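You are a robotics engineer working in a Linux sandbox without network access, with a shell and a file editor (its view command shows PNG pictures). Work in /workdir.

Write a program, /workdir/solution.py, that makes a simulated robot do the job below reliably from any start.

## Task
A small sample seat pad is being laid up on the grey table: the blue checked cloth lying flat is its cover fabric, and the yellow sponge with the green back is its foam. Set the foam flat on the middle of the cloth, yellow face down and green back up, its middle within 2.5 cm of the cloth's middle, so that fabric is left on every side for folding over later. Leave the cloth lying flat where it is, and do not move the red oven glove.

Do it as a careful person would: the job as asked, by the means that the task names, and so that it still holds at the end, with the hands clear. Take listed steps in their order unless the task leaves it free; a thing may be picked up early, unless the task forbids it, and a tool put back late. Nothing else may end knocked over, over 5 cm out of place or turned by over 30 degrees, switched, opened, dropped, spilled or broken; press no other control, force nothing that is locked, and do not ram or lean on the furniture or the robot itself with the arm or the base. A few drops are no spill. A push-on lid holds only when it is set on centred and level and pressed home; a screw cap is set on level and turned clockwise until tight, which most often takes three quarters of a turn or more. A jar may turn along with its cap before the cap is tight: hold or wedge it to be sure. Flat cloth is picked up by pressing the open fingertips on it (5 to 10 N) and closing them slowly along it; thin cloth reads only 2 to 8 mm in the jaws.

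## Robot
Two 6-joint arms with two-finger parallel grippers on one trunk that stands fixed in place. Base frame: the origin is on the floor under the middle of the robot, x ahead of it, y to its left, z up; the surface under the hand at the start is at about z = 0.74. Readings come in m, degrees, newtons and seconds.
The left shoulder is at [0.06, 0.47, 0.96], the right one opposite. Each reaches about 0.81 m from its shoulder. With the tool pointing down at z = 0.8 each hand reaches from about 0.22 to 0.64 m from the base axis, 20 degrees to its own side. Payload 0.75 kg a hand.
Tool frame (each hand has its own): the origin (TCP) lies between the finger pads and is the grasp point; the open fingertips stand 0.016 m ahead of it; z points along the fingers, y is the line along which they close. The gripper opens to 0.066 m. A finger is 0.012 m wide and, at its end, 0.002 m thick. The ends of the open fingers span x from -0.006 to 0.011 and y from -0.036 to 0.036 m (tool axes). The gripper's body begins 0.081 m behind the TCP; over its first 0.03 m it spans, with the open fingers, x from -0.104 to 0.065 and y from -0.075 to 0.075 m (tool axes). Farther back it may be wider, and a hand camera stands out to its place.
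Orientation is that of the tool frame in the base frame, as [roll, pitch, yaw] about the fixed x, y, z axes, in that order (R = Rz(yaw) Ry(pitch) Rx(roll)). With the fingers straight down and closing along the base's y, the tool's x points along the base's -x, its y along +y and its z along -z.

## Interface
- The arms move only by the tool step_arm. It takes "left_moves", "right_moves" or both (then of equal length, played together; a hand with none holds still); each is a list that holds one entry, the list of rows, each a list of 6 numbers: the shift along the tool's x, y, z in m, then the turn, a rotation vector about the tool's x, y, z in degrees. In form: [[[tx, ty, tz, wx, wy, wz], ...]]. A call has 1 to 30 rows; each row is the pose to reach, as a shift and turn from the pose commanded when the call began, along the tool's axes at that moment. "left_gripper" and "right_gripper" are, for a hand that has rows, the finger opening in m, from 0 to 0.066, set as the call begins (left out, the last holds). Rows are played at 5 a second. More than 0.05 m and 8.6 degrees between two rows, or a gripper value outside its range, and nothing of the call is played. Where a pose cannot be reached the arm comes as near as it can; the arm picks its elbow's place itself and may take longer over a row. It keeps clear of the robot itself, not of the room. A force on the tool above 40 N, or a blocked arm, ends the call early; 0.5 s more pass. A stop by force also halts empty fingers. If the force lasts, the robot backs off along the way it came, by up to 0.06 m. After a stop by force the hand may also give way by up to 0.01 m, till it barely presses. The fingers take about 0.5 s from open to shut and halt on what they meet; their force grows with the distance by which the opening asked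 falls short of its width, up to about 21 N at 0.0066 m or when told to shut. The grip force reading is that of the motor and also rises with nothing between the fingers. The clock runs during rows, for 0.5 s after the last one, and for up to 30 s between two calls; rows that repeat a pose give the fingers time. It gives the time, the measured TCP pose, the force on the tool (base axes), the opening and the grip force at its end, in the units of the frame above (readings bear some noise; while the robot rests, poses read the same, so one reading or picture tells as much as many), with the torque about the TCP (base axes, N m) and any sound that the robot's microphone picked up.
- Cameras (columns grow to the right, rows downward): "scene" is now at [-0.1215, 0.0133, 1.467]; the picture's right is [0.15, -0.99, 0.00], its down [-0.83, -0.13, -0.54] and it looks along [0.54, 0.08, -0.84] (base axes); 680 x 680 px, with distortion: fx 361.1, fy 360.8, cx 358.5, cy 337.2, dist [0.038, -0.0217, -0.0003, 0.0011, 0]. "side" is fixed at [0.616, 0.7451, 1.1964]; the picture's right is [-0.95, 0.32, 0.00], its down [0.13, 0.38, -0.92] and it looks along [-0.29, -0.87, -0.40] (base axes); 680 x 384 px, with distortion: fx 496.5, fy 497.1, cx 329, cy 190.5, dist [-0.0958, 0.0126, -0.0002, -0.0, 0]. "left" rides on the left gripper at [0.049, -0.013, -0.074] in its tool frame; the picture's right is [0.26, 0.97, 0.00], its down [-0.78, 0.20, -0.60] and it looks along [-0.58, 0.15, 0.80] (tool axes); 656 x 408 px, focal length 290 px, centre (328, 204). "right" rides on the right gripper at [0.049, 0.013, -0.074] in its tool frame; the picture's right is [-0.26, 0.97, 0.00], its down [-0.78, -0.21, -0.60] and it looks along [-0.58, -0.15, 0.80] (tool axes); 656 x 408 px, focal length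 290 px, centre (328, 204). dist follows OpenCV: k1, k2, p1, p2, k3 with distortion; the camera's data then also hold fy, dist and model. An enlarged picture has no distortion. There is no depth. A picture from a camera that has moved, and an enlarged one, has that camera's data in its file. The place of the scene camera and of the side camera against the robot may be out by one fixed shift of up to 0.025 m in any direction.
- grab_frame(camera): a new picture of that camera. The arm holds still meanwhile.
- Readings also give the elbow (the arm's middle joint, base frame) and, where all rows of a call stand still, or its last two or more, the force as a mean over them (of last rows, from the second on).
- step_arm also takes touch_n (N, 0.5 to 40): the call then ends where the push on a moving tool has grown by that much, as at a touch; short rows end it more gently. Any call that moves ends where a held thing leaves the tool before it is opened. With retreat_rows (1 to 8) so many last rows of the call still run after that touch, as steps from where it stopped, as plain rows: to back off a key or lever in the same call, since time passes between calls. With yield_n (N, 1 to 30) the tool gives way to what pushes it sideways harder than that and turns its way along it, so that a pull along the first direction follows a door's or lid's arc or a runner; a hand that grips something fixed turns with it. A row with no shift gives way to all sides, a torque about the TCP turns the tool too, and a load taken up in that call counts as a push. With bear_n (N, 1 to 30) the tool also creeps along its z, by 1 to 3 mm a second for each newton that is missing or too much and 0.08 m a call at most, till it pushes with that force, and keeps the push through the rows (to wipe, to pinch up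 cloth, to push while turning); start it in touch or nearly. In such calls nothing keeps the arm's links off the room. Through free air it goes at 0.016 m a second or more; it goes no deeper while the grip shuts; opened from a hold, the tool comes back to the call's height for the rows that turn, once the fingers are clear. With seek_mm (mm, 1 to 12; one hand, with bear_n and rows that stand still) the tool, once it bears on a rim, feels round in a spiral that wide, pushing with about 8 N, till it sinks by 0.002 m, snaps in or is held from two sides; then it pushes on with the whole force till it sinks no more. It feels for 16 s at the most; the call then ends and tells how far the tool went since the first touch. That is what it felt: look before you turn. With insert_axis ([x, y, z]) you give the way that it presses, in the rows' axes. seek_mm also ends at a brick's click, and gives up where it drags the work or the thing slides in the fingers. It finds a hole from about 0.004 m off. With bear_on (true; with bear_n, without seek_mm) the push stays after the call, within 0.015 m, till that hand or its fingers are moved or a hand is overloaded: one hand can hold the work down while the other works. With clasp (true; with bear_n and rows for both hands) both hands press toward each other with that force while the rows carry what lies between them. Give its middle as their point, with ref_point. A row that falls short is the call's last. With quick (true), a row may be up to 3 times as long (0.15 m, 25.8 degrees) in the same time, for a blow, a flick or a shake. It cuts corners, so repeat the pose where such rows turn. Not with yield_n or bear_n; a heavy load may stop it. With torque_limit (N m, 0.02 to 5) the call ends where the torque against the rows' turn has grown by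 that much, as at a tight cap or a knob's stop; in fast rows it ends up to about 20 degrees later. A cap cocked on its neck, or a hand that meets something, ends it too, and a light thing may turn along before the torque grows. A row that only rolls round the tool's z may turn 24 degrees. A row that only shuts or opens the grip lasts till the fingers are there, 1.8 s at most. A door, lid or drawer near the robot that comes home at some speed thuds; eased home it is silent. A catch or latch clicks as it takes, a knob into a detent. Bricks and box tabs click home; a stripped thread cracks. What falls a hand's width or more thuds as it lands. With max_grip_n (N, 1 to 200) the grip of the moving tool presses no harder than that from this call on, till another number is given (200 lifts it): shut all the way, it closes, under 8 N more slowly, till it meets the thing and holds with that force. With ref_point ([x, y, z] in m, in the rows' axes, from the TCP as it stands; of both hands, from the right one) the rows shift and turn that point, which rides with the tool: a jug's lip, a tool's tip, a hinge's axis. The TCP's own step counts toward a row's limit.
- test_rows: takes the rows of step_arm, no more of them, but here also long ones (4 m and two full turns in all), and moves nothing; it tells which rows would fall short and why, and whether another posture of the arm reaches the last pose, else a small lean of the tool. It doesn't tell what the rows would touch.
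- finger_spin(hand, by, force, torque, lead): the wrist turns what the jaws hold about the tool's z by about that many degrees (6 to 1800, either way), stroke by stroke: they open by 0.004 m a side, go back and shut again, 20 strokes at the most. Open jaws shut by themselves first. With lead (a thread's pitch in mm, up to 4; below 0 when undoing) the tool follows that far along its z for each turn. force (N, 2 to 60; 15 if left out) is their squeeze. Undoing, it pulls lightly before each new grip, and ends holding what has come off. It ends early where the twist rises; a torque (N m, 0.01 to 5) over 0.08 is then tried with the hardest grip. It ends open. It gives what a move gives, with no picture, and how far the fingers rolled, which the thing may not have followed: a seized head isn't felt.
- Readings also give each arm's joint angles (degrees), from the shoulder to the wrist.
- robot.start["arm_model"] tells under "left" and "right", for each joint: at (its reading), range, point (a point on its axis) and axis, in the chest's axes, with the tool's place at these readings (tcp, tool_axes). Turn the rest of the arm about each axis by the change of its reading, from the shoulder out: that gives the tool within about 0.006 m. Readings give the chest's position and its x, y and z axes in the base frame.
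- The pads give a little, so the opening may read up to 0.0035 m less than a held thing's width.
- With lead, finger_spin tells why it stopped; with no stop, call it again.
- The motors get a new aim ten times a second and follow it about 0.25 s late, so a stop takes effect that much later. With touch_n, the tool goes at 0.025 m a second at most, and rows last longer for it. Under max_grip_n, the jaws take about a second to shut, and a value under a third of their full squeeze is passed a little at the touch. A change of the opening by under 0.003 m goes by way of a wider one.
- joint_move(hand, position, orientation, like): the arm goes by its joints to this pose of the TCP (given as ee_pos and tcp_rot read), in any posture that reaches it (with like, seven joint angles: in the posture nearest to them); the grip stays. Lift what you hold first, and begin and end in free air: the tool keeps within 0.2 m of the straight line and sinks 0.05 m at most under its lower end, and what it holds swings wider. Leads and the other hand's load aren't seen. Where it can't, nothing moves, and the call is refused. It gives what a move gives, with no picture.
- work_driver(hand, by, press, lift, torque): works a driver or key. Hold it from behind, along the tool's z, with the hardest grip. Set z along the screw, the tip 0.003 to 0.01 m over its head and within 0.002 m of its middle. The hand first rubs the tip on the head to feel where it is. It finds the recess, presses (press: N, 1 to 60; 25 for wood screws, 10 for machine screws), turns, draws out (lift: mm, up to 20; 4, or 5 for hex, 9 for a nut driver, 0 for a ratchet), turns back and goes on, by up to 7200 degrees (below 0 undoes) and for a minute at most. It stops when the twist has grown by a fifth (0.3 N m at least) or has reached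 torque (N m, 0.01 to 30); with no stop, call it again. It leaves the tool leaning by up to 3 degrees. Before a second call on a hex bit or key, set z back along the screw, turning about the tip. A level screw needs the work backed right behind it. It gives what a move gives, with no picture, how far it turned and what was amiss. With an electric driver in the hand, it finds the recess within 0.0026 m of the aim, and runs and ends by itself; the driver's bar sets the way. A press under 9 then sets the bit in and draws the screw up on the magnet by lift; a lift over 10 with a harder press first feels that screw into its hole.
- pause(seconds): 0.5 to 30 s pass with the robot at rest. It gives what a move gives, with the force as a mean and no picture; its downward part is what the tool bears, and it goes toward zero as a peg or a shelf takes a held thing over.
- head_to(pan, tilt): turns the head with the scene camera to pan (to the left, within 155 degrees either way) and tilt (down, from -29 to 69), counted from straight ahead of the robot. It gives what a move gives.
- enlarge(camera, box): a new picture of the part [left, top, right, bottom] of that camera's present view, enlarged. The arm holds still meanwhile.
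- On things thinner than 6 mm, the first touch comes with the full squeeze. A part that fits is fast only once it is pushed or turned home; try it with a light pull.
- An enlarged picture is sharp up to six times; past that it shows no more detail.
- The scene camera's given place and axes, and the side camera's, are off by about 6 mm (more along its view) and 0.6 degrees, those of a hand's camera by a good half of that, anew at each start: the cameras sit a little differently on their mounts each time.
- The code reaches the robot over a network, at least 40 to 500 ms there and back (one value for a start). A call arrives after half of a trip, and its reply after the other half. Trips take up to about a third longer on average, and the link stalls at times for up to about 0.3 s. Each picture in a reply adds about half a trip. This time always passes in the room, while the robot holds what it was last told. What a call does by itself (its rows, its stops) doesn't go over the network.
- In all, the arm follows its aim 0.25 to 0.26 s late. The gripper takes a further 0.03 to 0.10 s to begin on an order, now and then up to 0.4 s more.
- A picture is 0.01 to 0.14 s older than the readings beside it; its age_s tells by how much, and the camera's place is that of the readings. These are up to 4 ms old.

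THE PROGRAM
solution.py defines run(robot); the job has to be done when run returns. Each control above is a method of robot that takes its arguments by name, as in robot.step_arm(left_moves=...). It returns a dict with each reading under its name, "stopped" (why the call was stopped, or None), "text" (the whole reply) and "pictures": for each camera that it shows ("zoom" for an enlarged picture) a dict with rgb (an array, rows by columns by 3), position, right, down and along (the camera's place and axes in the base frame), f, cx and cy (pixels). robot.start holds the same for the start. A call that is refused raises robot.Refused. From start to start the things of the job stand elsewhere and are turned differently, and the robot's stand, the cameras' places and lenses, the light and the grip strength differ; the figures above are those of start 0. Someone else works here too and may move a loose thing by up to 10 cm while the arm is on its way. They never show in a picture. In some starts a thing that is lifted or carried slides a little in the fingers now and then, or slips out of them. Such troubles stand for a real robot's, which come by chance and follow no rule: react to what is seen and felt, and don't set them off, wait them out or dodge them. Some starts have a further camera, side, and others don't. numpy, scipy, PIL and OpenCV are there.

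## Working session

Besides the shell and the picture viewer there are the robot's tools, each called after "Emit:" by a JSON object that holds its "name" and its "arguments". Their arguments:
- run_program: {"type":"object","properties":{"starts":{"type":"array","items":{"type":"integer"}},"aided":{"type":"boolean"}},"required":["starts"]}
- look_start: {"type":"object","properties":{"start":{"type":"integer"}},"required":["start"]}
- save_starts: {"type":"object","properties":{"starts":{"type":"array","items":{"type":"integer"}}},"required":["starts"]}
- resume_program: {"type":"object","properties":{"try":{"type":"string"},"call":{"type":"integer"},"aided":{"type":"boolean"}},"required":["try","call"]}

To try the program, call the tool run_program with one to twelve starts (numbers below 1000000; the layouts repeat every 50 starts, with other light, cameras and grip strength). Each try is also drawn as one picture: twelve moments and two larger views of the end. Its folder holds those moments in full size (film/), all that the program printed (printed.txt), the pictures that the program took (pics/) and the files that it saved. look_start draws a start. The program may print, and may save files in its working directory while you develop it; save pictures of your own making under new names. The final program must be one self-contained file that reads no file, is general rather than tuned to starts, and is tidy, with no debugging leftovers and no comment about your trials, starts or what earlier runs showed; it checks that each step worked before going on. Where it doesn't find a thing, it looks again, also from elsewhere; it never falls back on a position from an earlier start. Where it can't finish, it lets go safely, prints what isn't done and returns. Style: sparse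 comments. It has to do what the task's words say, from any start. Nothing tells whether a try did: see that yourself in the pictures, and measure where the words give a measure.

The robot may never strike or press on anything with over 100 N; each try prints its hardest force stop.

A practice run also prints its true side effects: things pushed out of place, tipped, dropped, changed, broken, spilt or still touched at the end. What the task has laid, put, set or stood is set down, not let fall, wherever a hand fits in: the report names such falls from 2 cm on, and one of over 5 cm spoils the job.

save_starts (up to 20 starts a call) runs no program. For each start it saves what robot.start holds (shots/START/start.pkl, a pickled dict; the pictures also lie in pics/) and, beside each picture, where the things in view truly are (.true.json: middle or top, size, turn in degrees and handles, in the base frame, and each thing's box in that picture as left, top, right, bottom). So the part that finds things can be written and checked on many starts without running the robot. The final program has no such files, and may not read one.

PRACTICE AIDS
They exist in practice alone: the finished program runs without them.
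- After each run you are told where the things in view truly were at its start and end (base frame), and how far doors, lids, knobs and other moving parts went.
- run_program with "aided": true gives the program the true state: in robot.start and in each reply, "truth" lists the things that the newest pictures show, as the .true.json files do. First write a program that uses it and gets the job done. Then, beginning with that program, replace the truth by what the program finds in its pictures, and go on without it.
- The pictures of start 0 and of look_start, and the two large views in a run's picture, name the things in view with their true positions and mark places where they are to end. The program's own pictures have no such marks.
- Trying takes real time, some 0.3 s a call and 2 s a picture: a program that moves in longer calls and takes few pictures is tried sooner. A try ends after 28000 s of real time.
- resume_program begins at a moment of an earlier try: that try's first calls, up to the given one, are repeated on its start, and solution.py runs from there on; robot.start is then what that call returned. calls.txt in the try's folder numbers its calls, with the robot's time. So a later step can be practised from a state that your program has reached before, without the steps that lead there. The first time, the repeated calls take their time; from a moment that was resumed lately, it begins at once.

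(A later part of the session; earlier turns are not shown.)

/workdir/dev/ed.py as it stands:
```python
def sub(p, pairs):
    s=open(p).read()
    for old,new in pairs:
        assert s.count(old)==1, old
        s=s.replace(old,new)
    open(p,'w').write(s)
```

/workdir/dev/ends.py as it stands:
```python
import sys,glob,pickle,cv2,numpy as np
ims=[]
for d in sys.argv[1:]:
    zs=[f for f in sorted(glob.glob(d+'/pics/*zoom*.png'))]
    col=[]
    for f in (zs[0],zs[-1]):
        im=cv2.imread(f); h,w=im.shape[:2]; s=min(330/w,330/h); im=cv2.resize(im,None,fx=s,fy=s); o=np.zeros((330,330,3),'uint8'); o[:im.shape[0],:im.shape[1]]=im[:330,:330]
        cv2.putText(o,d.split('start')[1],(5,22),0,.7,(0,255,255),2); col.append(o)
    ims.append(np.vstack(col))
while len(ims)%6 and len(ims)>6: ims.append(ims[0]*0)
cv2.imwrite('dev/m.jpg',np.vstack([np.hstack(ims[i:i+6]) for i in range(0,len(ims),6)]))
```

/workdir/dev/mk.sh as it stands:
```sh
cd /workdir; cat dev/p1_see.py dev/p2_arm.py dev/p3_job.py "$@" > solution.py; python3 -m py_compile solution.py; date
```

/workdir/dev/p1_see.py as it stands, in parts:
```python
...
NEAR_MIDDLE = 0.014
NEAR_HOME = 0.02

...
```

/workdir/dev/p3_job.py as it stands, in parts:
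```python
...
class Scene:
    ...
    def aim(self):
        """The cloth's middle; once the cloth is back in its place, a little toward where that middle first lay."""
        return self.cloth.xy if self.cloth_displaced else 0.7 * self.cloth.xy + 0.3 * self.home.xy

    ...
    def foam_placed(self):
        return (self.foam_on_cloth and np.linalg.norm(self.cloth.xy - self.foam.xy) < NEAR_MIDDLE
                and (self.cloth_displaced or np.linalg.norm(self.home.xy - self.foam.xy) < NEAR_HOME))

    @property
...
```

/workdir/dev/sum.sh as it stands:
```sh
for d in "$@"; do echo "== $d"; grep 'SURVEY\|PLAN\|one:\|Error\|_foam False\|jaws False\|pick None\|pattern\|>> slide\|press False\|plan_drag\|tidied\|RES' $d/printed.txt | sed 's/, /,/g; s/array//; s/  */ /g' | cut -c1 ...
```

```bash
cd /workdir && python3 dev/ends.py runs/047_start{646,546,396,702,602,352,628,610,625}; sh dev/sum.sh runs/047_start702 runs/047_start610 | grep -v plan_drag; grep -h "one:" runs/047_*/printed.txt
```

```text
== runs/047_start702
SURVEY cloth [ 0.4276 -0.0444] -0.4 [161. 111.] rel [-122.5 49. ] bare 0.0 true [-120. 54. 5.] | S[0.298,0.003,0.756] yaw90 top0.772 C[0.418,-0.051,0.751] top0.785 open0.25
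>> slide_cloth (Job Scene [-0.0005 -0.0707])
SURVEY cloth [ 0.423 -0.1027] 4.0 [155. 112.] rel [-118.9 98.9] bare 0.47 true [-116. 106. 9.] | S[0.298,-0.005,0.756] yaw86 top0.772 C[0.414,-0.111,0.747] top0.788 open0.25
PLAN plan_draw ('left',132,0,([0.298 ,0.0859]),0,-1) cpu 0.1
 = pattern_match 0.9621
SURVEY cloth [ 0.4144 -0.1054] 5.9 [162. 113.] rel [-112.8 184.3] bare 1.0 true [-115. 192. 13.] | S[0.296,0.08,0.756] yaw82 top0.772 C[0.411,-0.112,0.743] top0.763 open0.26
PLAN plan_carry ('right',-143,8,([ 0.4144,-0.1054]),14,65) cpu 0.1
SURVEY cloth [ 0.4144 -0.1054] 5.9 [162. 113.] rel [ 3. -3.7] bare 1.0 true [ 6. 1. 17.] | S[0.417,-0.111,0.76] yaw100 top0.776 C[0.411,-0.112,0.743] top0.763 open0.26
>> slide_cloth (Job Scene [0.004 0.0533] 0.0400 0.0250 -6.2916)
SURVEY cloth [ 0.4117 -0.059 ] -5.6 [162. 113.] rel [ 2.4 -4.3] bare 1.0 true [ 6. 0. 16.] | S[0.413,-0.065,0.76] yaw90 top0.776 C[0.407,-0.065,0.744] top0.771 open0.26
>> slide_cloth (Job Scene [0.0047 0.0105] 0.0400 0.0250 5.1886)
SURVEY cloth [ 0.4114 -0.0577] -5.3 [162. 113.] rel [ 1.9 -0.7] bare 1.0 true [ 6. 1. 16.] | S[0.412,-0.063,0.76] yaw90 top0.776 C[0.406,-0.064,0.744] top0.77 open0.26
>> slide_cloth (Job Scene [0.005 0.0092] 0.0400 0.0250 -0.0865)
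SURVEY cloth [ 0.4244 -0.0371] -5.1 [163. 113.] rel [ 1.8 -1.2] bare 1.0 true [ 7. 1. 16.] | S[0.425,-0.043,0.76] yaw90 top0.776 C[0.418,-0.044,0.744] top0.783 open0.25
Done: the foam lies on the middle of the cloth.
== runs/047_start610
SURVEY cloth [ 0.3654 -0.1007] -0.2 [165. 112.] rel [32.6 82.7] bare 0.2 true [33. 89. 7.] | S[0.404,-0.01,0.756] yaw90 top0.772 C[0.371,-0.099,0.749] top0.781 open0.25
>> slide_cloth (Job Scene [-0.0001 -0.0363])
SURVEY cloth [ 0.3631 -0.1265] 1.4 [165. 114.] rel [33.8 84.8] bare 0.26 true [29. 92. 8.] | S[0.401,-0.034,0.757] yaw93 top0.774 C[0.372,-0.126,0.749] top0.783 open0.25
PLAN plan_draw None cpu 0.1
>> slide_cloth (Job Scene [ 0.0009 -0.0364])
SURVEY cloth [ 0.3646 -0.1548] 2.2 [165. 115.] rel [ 35.8 107.9] bare 0.54 true [ 32. 116. 8.] | S[0.406,-0.039,0.756] yaw84 top0.772 C[0.374,-0.155,0.748] top0.785 open0.25
PLAN plan_draw ('left',129,15,([0.3967,0.048 ]),0,1) cpu 0.1
 = pattern_match 0.9854
SURVEY cloth [ 0.3645 -0.1553] 2.4 [165. 115.] rel [ 31.6 200.3] bare 1.0 true [ 29. 210. 12.] | S[0.403,0.055,0.756] yaw80 top0.772 C[0.374,-0.155,0.744] top0.768 open0.25
PLAN plan_carry ('right',-144,15,([ 0.3645,-0.1553]),11,64) cpu 0.1
SURVEY cloth [ 0.3651 -0.1565] 2.9 [165. 114.] rel [0.8 7.1] bare 1.0 true [-3. 8. 19.] | S[0.369,-0.147,0.762] yaw94 top0.781 C[0.372,-0.155,0.743] top0.768 open0.25
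>> slide_cloth (Job Scene [-0.0117 0.0558] 0.0400 0.0250 1.9087)
SURVEY cloth [ 0.3486 -0.111 ] -5.4 [165. 113.] rel [-4. 10.7] bare 1.0 true [-2. 11. 17.] | S[0.35,-0.098,0.76] yaw87 top0.776 C[0.352,-0.109,0.743] top0.764 open0.26
PLAN plan_carry ('right',-138,0,([ 0.3536,-0.1079]),-2,48) cpu 0.1
SURVEY cloth [ 0.3485 -0.1109] -5.4 [165. 113.] rel [7.6 1.1] bare 1.0 true [ 9. 5. 17.] | S[0.362,-0.104,0.76] yaw87 top0.776 C[0.353,-0.109,0.743] top0.764 open0.26
Done: the foam lies on the middle of the cloth.
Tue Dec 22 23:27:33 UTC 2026
Done: the foam lies on the middle of the cloth.
Done: the foam lies on the middle of the cloth.
Done: the foam lies on the middle of the cloth.
Done: the foam lies on the middle of the cloth.
Done: the foam lies on the middle of the cloth.
Done: the foam lies on the middle of the cloth.
Done: the foam lies on the middle of the cloth.
Done: the foam lies on the middle of the cloth.
Done: the foam lies on the middle of the cloth.
```

View /workdir/dev/m.jpg

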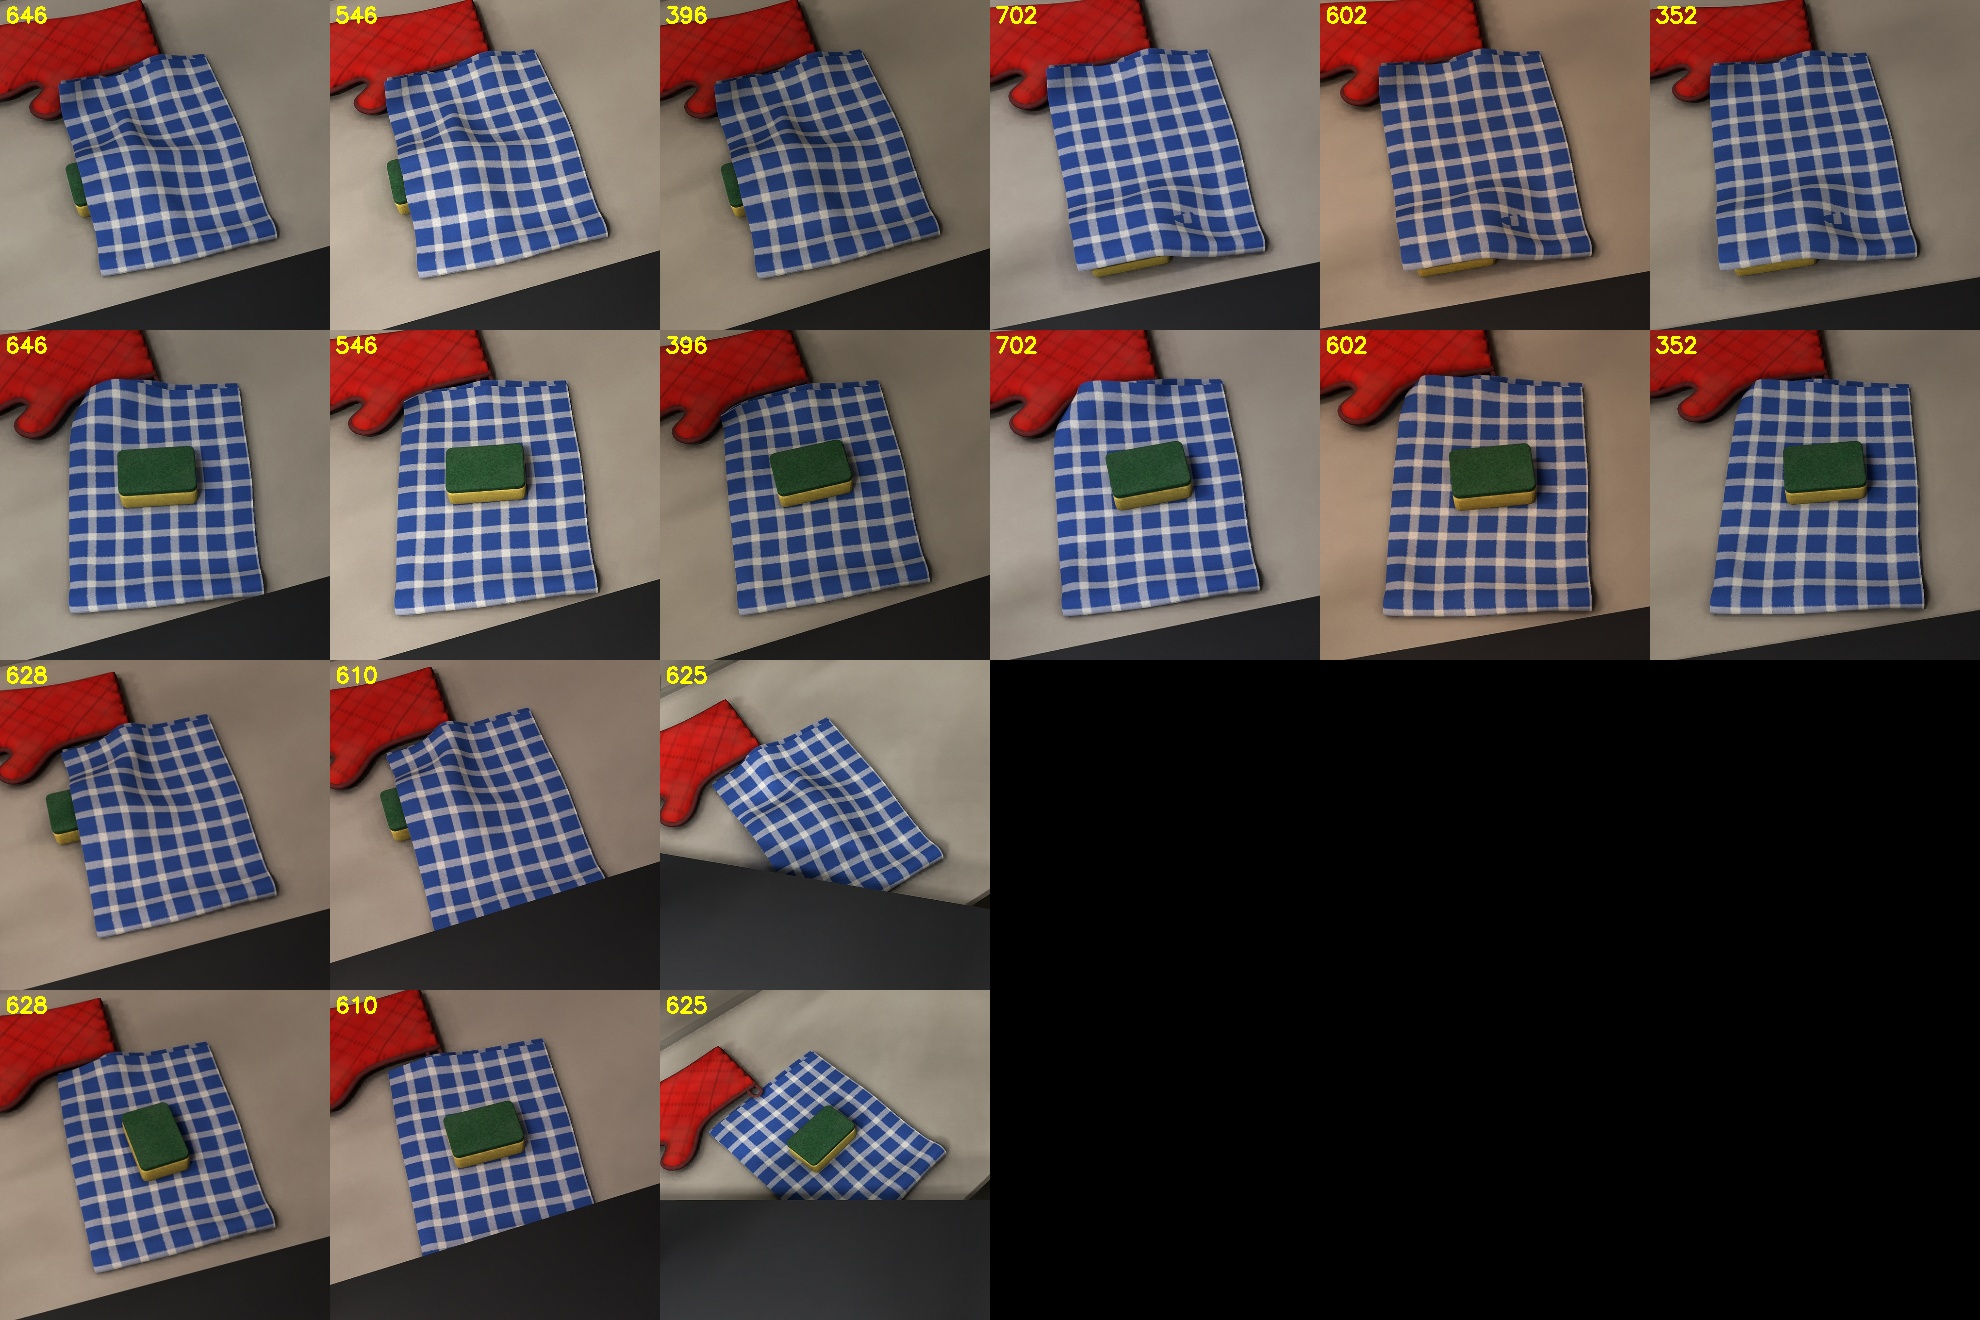

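```bash
cd /workdir/dev && cat > /tmp/e.py <<'EOF'
import sys; sys.path.insert(0,'/workdir/dev')
from ed import sub
sub('/workdir/dev/p3_job.py',[('0.7 * self.cloth.xy + 0.3 * self.home.xy','(2 * self.cloth.xy + self.home.xy) / 3'),
('''        return (self.foam_on_cloth and np.linalg.norm(self.cloth.xy - self.foam.xy) < NEAR_MIDDLE
                and (self.cloth_displaced or np.linalg.norm(self.home.xy - self.foam.xy) < NEAR_HOME))
''','''        off = np.linalg.norm(self.foam.xy - self.aim) + np.linalg.norm(self.aim - self.cloth.xy)
        return self.foam_on_cloth and off < NEAR_MIDDLE
''')])
sub('/workdir/dev/p1_see.py',[('NEAR_HOME = 0.02','NEAR_HOME = 0.024')])
EOF
python3 /tmp/e.py; cd /workdir; sh dev/mk.sh; awk 'length>120' solution.py; python3 -m pyflakes solution.py 2>&1 | head; python3 - <<'EOF'
import ast,re,collections
s=open('/workdir/solution.py').read()
t=ast.parse(s)
names=set()
for n in ast.walk(t):
    if isinstance(n,(ast.FunctionDef,ast.ClassDef)): names.add(n.name)
    if isinstance(n,ast.Name) and isinstance(n.ctx,ast.Store): names.add(n.id)
    if isinstance(n,ast.alias): names.add(n.asname or n.name)
print([n for n in names if len(re.findall(r'\b'+n+r'\b',s))<2])
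EOF
md5sum solution.py; cp solution.py dev/clean_v48.py; for f in p1_see p2_arm p3_job; do cp dev/$f.py dev/v48_$f.py; done
```

```text
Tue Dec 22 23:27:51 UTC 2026
python3.13: No module named pyflakes
[]
73f421b00df25903d926251984c68357  solution.py
```

Emit:
{"name": "run_program", "arguments": {"starts": [800,801,802,803,804,805,806,807,808,809]}}

```text
start 800: the program ran to its end; ended at 28 s after 24 calls; force stops 0; side effects: none; picture: runs/048_start800/film.png
truly, at the start (base frame, m): sponge middle [0.299, 0.03, 0.756]; staff table top [0.43, -0.225, 0.74], turned 90.0 degrees; tea towel middle [0.37, -0.152, 0.743], its own corners [[0.537, -0.266, 0.741], [0.535, -0.261, 0.743], [0.528, -0.262, 0.744], [0.524, -0.262, 0.746]], 26% lying open; oven glove middle [0.568, 0.08, 0.754], turned 90.0 degrees
truly, at the end (base frame, m): sponge middle [0.372, -0.145, 0.76]; staff table top [0.43, -0.225, 0.74], turned 90.0 degrees; tea towel middle [0.37, -0.152, 0.743], its own corners [[0.537, -0.266, 0.741], [0.535, -0.261, 0.743], [0.528, -0.262, 0.744], [0.524, -0.262, 0.746]], 26% lying open
Done: the foam lies on the middle of the cloth.

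start 801: the program ran to its end; ended at 33 s after 26 calls; force stops 0; side effects: none; picture: runs/048_start801/film.png
truly, at the start (base frame, m): sponge middle [0.411, 0.243, 0.756]; staff table top [0.43, -0.175, 0.74], turned 90.0 degrees; oven glove middle [0.568, 0.125, 0.754], turned 90.0 degrees; tea towel middle [0.37, -0.102, 0.743], its own corners [[0.537, -0.216, 0.741], [0.535, -0.211, 0.743], [0.528, -0.212, 0.744], [0.524, -0.212, 0.746]], 26% lying open
truly, at the end (base frame, m): sponge middle [0.378, -0.1, 0.76]; staff table top [0.43, -0.175, 0.74], turned 90.0 degrees; tea towel middle [0.37, -0.102, 0.743], its own corners [[0.537, -0.216, 0.741], [0.535, -0.211, 0.743], [0.528, -0.212, 0.744], [0.524, -0.212, 0.746]], 26% lying open; oven glove middle [0.568, 0.125, 0.754], turned 90.0 degrees
Done: the foam lies on the middle of the cloth.

start 802: the program ran to its end; ended at 111 s after 73 calls; force stops 0; side effects: none; picture: runs/048_start802/film.png
truly, at the start (base frame, m): sponge middle [0.298, 0.003, 0.756]; staff table top [0.48, -0.125, 0.74], turned 90.0 degrees; tea towel middle [0.418, -0.051, 0.751], its own corners [[0.585, -0.16, 0.741], [0.583, -0.156, 0.743], [0.577, -0.158, 0.744], [0.572, -0.157, 0.746]], 25% lying open; oven glove middle [0.618, 0.064, 0.754], turned 90.0 degrees
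truly, at the end (base frame, m): sponge middle [0.415, -0.053, 0.76]; staff table top [0.48, -0.125, 0.74], turned 90.0 degrees; tea towel middle [0.406, -0.05, 0.744], its own corners [[0.554, -0.185, 0.741], [0.553, -0.181, 0.743], [0.546, -0.182, 0.744], [0.542, -0.18, 0.746]], 25% lying open
Done: the foam lies on the middle of the cloth.

start 803: the program ran to its end; ended at 38 s after 25 calls; force stops 0; side effects: none; picture: runs/048_start803/film.png
truly, at the start (base frame, m): sponge middle [0.345, 0.314, 0.756]; staff table top [0.43, -0.125, 0.74], turned 90.0 degrees; tea towel middle [0.37, -0.052, 0.743], its own corners [[0.537, -0.166, 0.741], [0.535, -0.161, 0.743], [0.528, -0.162, 0.744], [0.524, -0.162, 0.746]], 26% lying open; oven glove middle [0.535, 0.229, 0.754], turned 90.0 degrees
truly, at the end (base frame, m): sponge middle [0.373, -0.044, 0.76]; staff table top [0.43, -0.125, 0.74], turned 90.0 degrees; oven glove middle [0.535, 0.229, 0.754], turned 90.0 degrees; tea towel middle [0.37, -0.052, 0.743], its own corners [[0.537, -0.166, 0.741], [0.535, -0.161, 0.743], [0.528, -0.162, 0.744], [0.524, -0.162, 0.746]], 26% lying open
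Done: the foam lies on the middle of the cloth.

start 804: the program ran to its end; ended at 31 s after 26 calls; force stops 0; side effects: none; picture: runs/048_start804/film.png
truly, at the start (base frame, m): sponge middle [0.392, 0.197, 0.756]; staff table top [0.48, -0.125, 0.74], turned 90.0 degrees; tea towel middle [0.42, -0.052, 0.743], its own corners [[0.587, -0.166, 0.741], [0.585, -0.161, 0.743], [0.578, -0.162, 0.744], [0.574, -0.162, 0.746]], 26% lying open; oven glove middle [0.618, 0.288, 0.754], turned 90.0 degrees
truly, at the end (base frame, m): sponge middle [0.417, -0.05, 0.76]; staff table top [0.48, -0.125, 0.74], turned 90.0 degrees; oven glove middle [0.618, 0.288, 0.754], turned 90.0 degrees; tea towel middle [0.42, -0.052, 0.743], its own corners [[0.587, -0.166, 0.741], [0.585, -0.161, 0.743], [0.578, -0.162, 0.744], [0.574, -0.162, 0.746]], 26% lying open
Done: the foam lies on the middle of the cloth.

start 805: the program ran to its end; ended at 31 s after 26 calls; force stops 0; side effects: none; picture: runs/048_start805/film.png
truly, at the start (base frame, m): sponge middle [0.297, 0.104, 0.756]; staff table top [0.53, -0.175, 0.74], turned 90.0 degrees; oven glove middle [0.514, 0.179, 0.754], turned 90.0 degrees; tea towel middle [0.47, -0.102, 0.743], its own corners [[0.637, -0.216, 0.741], [0.635, -0.211, 0.743], [0.628, -0.212, 0.744], [0.624, -0.212, 0.746]], 26% lying open
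truly, at the end (base frame, m): sponge middle [0.473, -0.096, 0.76]; staff table top [0.53, -0.175, 0.74], turned 90.0 degrees; oven glove middle [0.514, 0.179, 0.754], turned 90.0 degrees; tea towel middle [0.47, -0.102, 0.743], its own corners [[0.637, -0.216, 0.741], [0.635, -0.211, 0.743], [0.628, -0.212, 0.744], [0.624, -0.212, 0.746]], 26% lying open
Done: the foam lies on the middle of the cloth.

start 806: the program ran to its end; ended at 66 s after 53 calls; force stops 0; side effects: none; picture: runs/048_start806/film.png
truly, at the start (base frame, m): sponge middle [0.326, 0.012, 0.756]; staff table top [0.43, -0.175, 0.74], turned 90.0 degrees; tea towel middle [0.369, -0.099, 0.748], its own corners [[0.535, -0.212, 0.741], [0.533, -0.208, 0.743], [0.527, -0.209, 0.744], [0.522, -0.209, 0.746]], 25% lying open; oven glove middle [0.568, 0.126, 0.754], turned 90.0 degrees
truly, at the end (base frame, m): sponge middle [0.372, -0.099, 0.76]; staff table top [0.43, -0.175, 0.74], turned 90.0 degrees; tea towel middle [0.369, -0.099, 0.743], its own corners [[0.535, -0.212, 0.741], [0.533, -0.208, 0.743], [0.527, -0.209, 0.744], [0.522, -0.209, 0.746]], 26% lying open; oven glove middle [0.568, 0.126, 0.754], turned 90.0 degrees
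Done: the foam lies on the middle of the cloth.

start 807: the program ran to its end; ended at 67 s after 53 calls; force stops 0; side effects: none; picture: runs/048_start807/film.png
truly, at the start (base frame, m): sponge middle [0.313, 0.003, 0.756]; staff table top [0.48, -0.175, 0.74], turned 90.0 degrees; tea towel middle [0.419, -0.1, 0.748], its own corners [[0.585, -0.212, 0.741], [0.583, -0.208, 0.743], [0.577, -0.21, 0.744], [0.572, -0.209, 0.746]], 25% lying open
truly, at the end (base frame, m): sponge middle [0.427, -0.103, 0.76]; staff table top [0.48, -0.175, 0.74], turned 90.0 degrees; tea towel middle [0.418, -0.099, 0.743], its own corners [[0.585, -0.211, 0.741], [0.583, -0.207, 0.743], [0.577, -0.209, 0.744], [0.572, -0.208, 0.746]], 27% lying open
Done: the foam lies on the middle of the cloth.

start 808: the program ran to its end; ended at 44 s after 44 calls; force stops 0; side effects: none; picture: runs/048_start808/film.png
truly, at the start (base frame, m): sponge middle [0.435, 0.046, 0.761]; staff table top [0.48, -0.175, 0.74], turned 90.0 degrees; tea towel middle [0.421, -0.094, 0.747], its own corners [[0.585, -0.21, 0.741], [0.583, -0.206, 0.743], [0.581, -0.2, 0.744], [0.574, -0.198, 0.746]], 25% lying open; oven glove middle [0.618, 0.135, 0.754], turned 90.0 degrees
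truly, at the end (base frame, m): sponge middle [0.432, 0.049, 0.756]; staff table top [0.48, -0.175, 0.74], turned 90.0 degrees; tea towel middle [0.421, -0.077, 0.747], its own corners [[0.589, -0.188, 0.741], [0.587, -0.184, 0.743], [0.585, -0.178, 0.744], [0.578, -0.176, 0.746]], 25% lying open
Not done: the foam is caught in the cloth.

start 809: the program ran to its end; ended at 43 s after 28 calls; force stops 0; side effects: none; picture: runs/048_start809/film.png
truly, at the start (base frame, m): sponge middle [0.32, 0.162, 0.756]; staff table top [0.48, -0.225, 0.74], turned 90.0 degrees; tea towel middle [0.42, -0.152, 0.743], its own corners [[0.587, -0.266, 0.741], [0.585, -0.261, 0.743], [0.578, -0.262, 0.744], [0.574, -0.262, 0.746]], 26% lying open; oven glove middle [0.674, 0.129, 0.754], turned 90.0 degrees
truly, at the end (base frame, m): sponge middle [0.429, -0.148, 0.76]; staff table top [0.48, -0.225, 0.74], turned 90.0 degrees; tea towel middle [0.42, -0.152, 0.743], its own corners [[0.587, -0.266, 0.741], [0.585, -0.261, 0.743], [0.578, -0.262, 0.744], [0.574, -0.262, 0.746]], 26% lying open
Done: the foam lies on the middle of the cloth.
```

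Emit:
{"name": "run_program", "arguments": {"starts": [810,811,812,813,814,815,816,817,818,819]}}

```text
start 810: the program ran to its end; ended at 132 s after 113 calls; force stops 0; side effects: none; picture: runs/049_start810/film.png
truly, at the start (base frame, m): sponge middle [0.404, -0.01, 0.756]; staff table top [0.43, -0.175, 0.74], turned 90.0 degrees; tea towel middle [0.371, -0.099, 0.749], its own corners [[0.538, -0.208, 0.741], [0.536, -0.204, 0.743], [0.53, -0.205, 0.744], [0.525, -0.205, 0.746]], 25% lying open; oven glove middle [0.568, 0.059, 0.754], turned 90.0 degrees
truly, at the end (base frame, m): sponge middle [0.364, -0.101, 0.76]; staff table top [0.43, -0.175, 0.74], turned 90.0 degrees; tea towel middle [0.356, -0.113, 0.743], its own corners [[0.513, -0.238, 0.741], [0.512, -0.234, 0.743], [0.505, -0.235, 0.744], [0.5, -0.235, 0.746]], 26% lying open
Done: the foam lies on the middle of the cloth.

start 811: the program ran to its end; ended at 31 s after 24 calls; force stops 0; side effects: none; picture: runs/049_start811/film.png
truly, at the start (base frame, m): sponge middle [0.31, 0.154, 0.756]; staff table top [0.43, -0.175, 0.74], turned 90.0 degrees; tea towel middle [0.373, -0.1, 0.744], its own corners [[0.539, -0.213, 0.741], [0.537, -0.209, 0.743], [0.532, -0.21, 0.744], [0.527, -0.21, 0.746]], 26% lying open; oven glove middle [0.568, 0.051, 0.754], turned 90.0 degrees
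truly, at the end (base frame, m): sponge middle [0.373, -0.099, 0.76]; staff table top [0.43, -0.175, 0.74], turned 90.0 degrees; tea towel middle [0.373, -0.1, 0.744], its own corners [[0.539, -0.213, 0.741], [0.537, -0.209, 0.743], [0.532, -0.21, 0.744], [0.527, -0.21, 0.746]], 26% lying open
Done: the foam lies on the middle of the cloth.

start 812: the program ran to its end; ended at 63 s after 45 calls; force stops 0; side effects: none; picture: runs/049_start812/film.png
truly, at the start (base frame, m): sponge middle [0.305, 0.186, 0.756]; staff table top [0.48, -0.175, 0.74], turned 90.0 degrees; tea towel middle [0.421, -0.1, 0.743], its own corners [[0.587, -0.216, 0.741], [0.586, -0.211, 0.743], [0.58, -0.211, 0.744], [0.578, -0.205, 0.746]], 26% lying open; oven glove middle [0.618, 0.145, 0.754], turned 90.0 degrees
truly, at the end (base frame, m): sponge middle [0.429, -0.097, 0.76]; staff table top [0.48, -0.175, 0.74], turned 90.0 degrees; tea towel middle [0.421, -0.1, 0.743], its own corners [[0.587, -0.216, 0.741], [0.586, -0.211, 0.743], [0.58, -0.211, 0.744], [0.578, -0.205, 0.746]], 26% lying open
Done: the foam lies on the middle of the cloth.

start 813: the program ran to its end; ended at 31 s after 30 calls; force stops 0; side effects: none; picture: runs/049_start813/film.png
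truly, at the start (base frame, m): sponge middle [0.313, 0.152, 0.756]; staff table top [0.43, -0.125, 0.74], turned 90.0 degrees; tea towel middle [0.37, -0.052, 0.743], its own corners [[0.537, -0.166, 0.741], [0.535, -0.161, 0.743], [0.529, -0.162, 0.744], [0.524, -0.162, 0.746]], 26% lying open; oven glove middle [0.602, 0.229, 0.754], turned 90.0 degrees
truly, at the end (base frame, m): sponge middle [0.372, -0.052, 0.76]; staff table top [0.43, -0.125, 0.74], turned 90.0 degrees; oven glove middle [0.602, 0.229, 0.754], turned 90.0 degrees; tea towel middle [0.37, -0.052, 0.743], its own corners [[0.537, -0.166, 0.741], [0.535, -0.161, 0.743], [0.529, -0.162, 0.744], [0.524, -0.162, 0.746]], 26% lying open
Done: the foam lies on the middle of the cloth.

start 814: the program ran to its end; ended at 39 s after 31 calls; force stops 0; side effects: none; picture: runs/049_start814/film.png
truly, at the start (base frame, m): sponge middle [0.314, 0.132, 0.76]; staff table top [0.53, -0.075, 0.74], turned 90.0 degrees; tea towel middle [0.466, 0.002, 0.748], its own corners [[0.633, -0.106, 0.741], [0.631, -0.102, 0.746], [0.625, -0.105, 0.751], [0.62, -0.105, 0.752]], 26% lying open; oven glove middle [0.668, 0.088, 0.754], turned 90.0 degrees
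truly, at the end (base frame, m): sponge middle [0.321, 0.136, 0.757]; staff table top [0.53, -0.075, 0.74], turned 90.0 degrees
Not done: the foam is caught in the cloth.

start 815: the program ran to its end; ended at 32 s after 24 calls; force stops 0; side effects: none; picture: runs/049_start815/film.png
truly, at the start (base frame, m): sponge middle [0.305, 0.228, 0.756]; staff table top [0.43, -0.175, 0.74], turned 90.0 degrees; tea towel middle [0.37, -0.102, 0.743], its own corners [[0.537, -0.216, 0.741], [0.535, -0.211, 0.743], [0.528, -0.212, 0.744], [0.524, -0.212, 0.746]], 26% lying open; oven glove middle [0.66, 0.178, 0.754], turned 91.0 degrees
truly, at the end (base frame, m): sponge middle [0.381, -0.104, 0.76]; staff table top [0.43, -0.175, 0.74], turned 90.0 degrees; tea towel middle [0.37, -0.102, 0.743], its own corners [[0.537, -0.216, 0.741], [0.535, -0.211, 0.743], [0.528, -0.212, 0.744], [0.524, -0.212, 0.746]], 26% lying open
Done: the foam lies on the middle of the cloth.

start 816: the program ran to its end; ended at 35 s after 31 calls; force stops 0; side effects: none; picture: runs/049_start816/film.png
truly, at the start (base frame, m): sponge middle [0.361, 0.159, 0.758]; staff table top [0.53, -0.075, 0.74], turned 90.0 degrees; tea towel middle [0.47, -0.002, 0.743], its own corners [[0.637, -0.116, 0.741], [0.635, -0.111, 0.743], [0.628, -0.112, 0.744], [0.624, -0.112, 0.746]], 26% lying open; oven glove middle [0.668, 0.249, 0.754], turned 90.0 degrees
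truly, at the end (base frame, m): sponge middle [0.366, 0.163, 0.758]; staff table top [0.53, -0.075, 0.74], turned 90.0 degrees; oven glove middle [0.668, 0.249, 0.754], turned 90.0 degrees
Not done: the foam is caught in the cloth.

start 817: the program ran to its end; ended at 42 s after 25 calls; force stops 0; side effects: none; picture: runs/049_start817/film.png
truly, at the start (base frame, m): sponge middle [0.33, 0.278, 0.756]; staff table top [0.48, -0.175, 0.74], turned 90.0 degrees; tea towel middle [0.42, -0.102, 0.743], its own corners [[0.587, -0.216, 0.741], [0.585, -0.211, 0.743], [0.579, -0.212, 0.744], [0.574, -0.212, 0.746]], 26% lying open; oven glove middle [0.552, 0.179, 0.754], turned 90.0 degrees
truly, at the end (base frame, m): sponge middle [0.43, -0.093, 0.76]; staff table top [0.48, -0.175, 0.74], turned 90.0 degrees; tea towel middle [0.42, -0.102, 0.743], its own corners [[0.587, -0.216, 0.741], [0.585, -0.211, 0.743], [0.579, -0.212, 0.744], [0.574, -0.212, 0.746]], 26% lying open; oven glove middle [0.552, 0.179, 0.754], turned 90.0 degrees
Done: the foam lies on the middle of the cloth.

start 818: the program ran to its end; ended at 91 s after 88 calls; force stops 0; side effects: none; picture: runs/049_start818/film.png
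truly, at the start (base frame, m): staff table top [0.48, -0.175, 0.74], turned 90.0 degrees; tea towel middle [0.416, -0.103, 0.753], its own corners [[0.58, -0.214, 0.741], [0.578, -0.209, 0.743], [0.572, -0.211, 0.745], [0.567, -0.211, 0.747]], 24% lying open; oven glove middle [0.618, -0.003, 0.754], turned 90.0 degrees
truly, at the end (base frame, m): staff table top [0.48, -0.175, 0.74], turned 90.0 degrees; tea towel middle [0.398, -0.121, 0.751], its own corners [[0.523, -0.258, 0.741], [0.522, -0.255, 0.743], [0.516, -0.256, 0.744], [0.511, -0.256, 0.746]], 22% lying open
Not done: the foam was not found.

start 819: the program ran to its end; ended at 72 s after 49 calls; force stops 0; side effects: none; picture: runs/049_start819/film.png
truly, at the start (base frame, m): sponge middle [0.391, 0.152, 0.756]; staff table top [0.63, -0.275, 0.74], turned 90.0 degrees; tea towel middle [0.57, -0.202, 0.743], its own corners [[0.737, -0.316, 0.741], [0.735, -0.311, 0.743], [0.728, -0.312, 0.744], [0.724, -0.312, 0.746]], 26% lying open
truly, at the end (base frame, m): sponge middle [0.578, -0.193, 0.76]; staff table top [0.63, -0.275, 0.74], turned 90.0 degrees; tea towel middle [0.57, -0.202, 0.743], its own corners [[0.737, -0.316, 0.741], [0.735, -0.311, 0.743], [0.728, -0.312, 0.744], [0.724, -0.312, 0.746]], 26% lying open
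Done: the foam lies on the middle of the cloth.
```

```bash
cd /workdir && python3 dev/ends.py runs/048_start*
```

```text
(no output)
```

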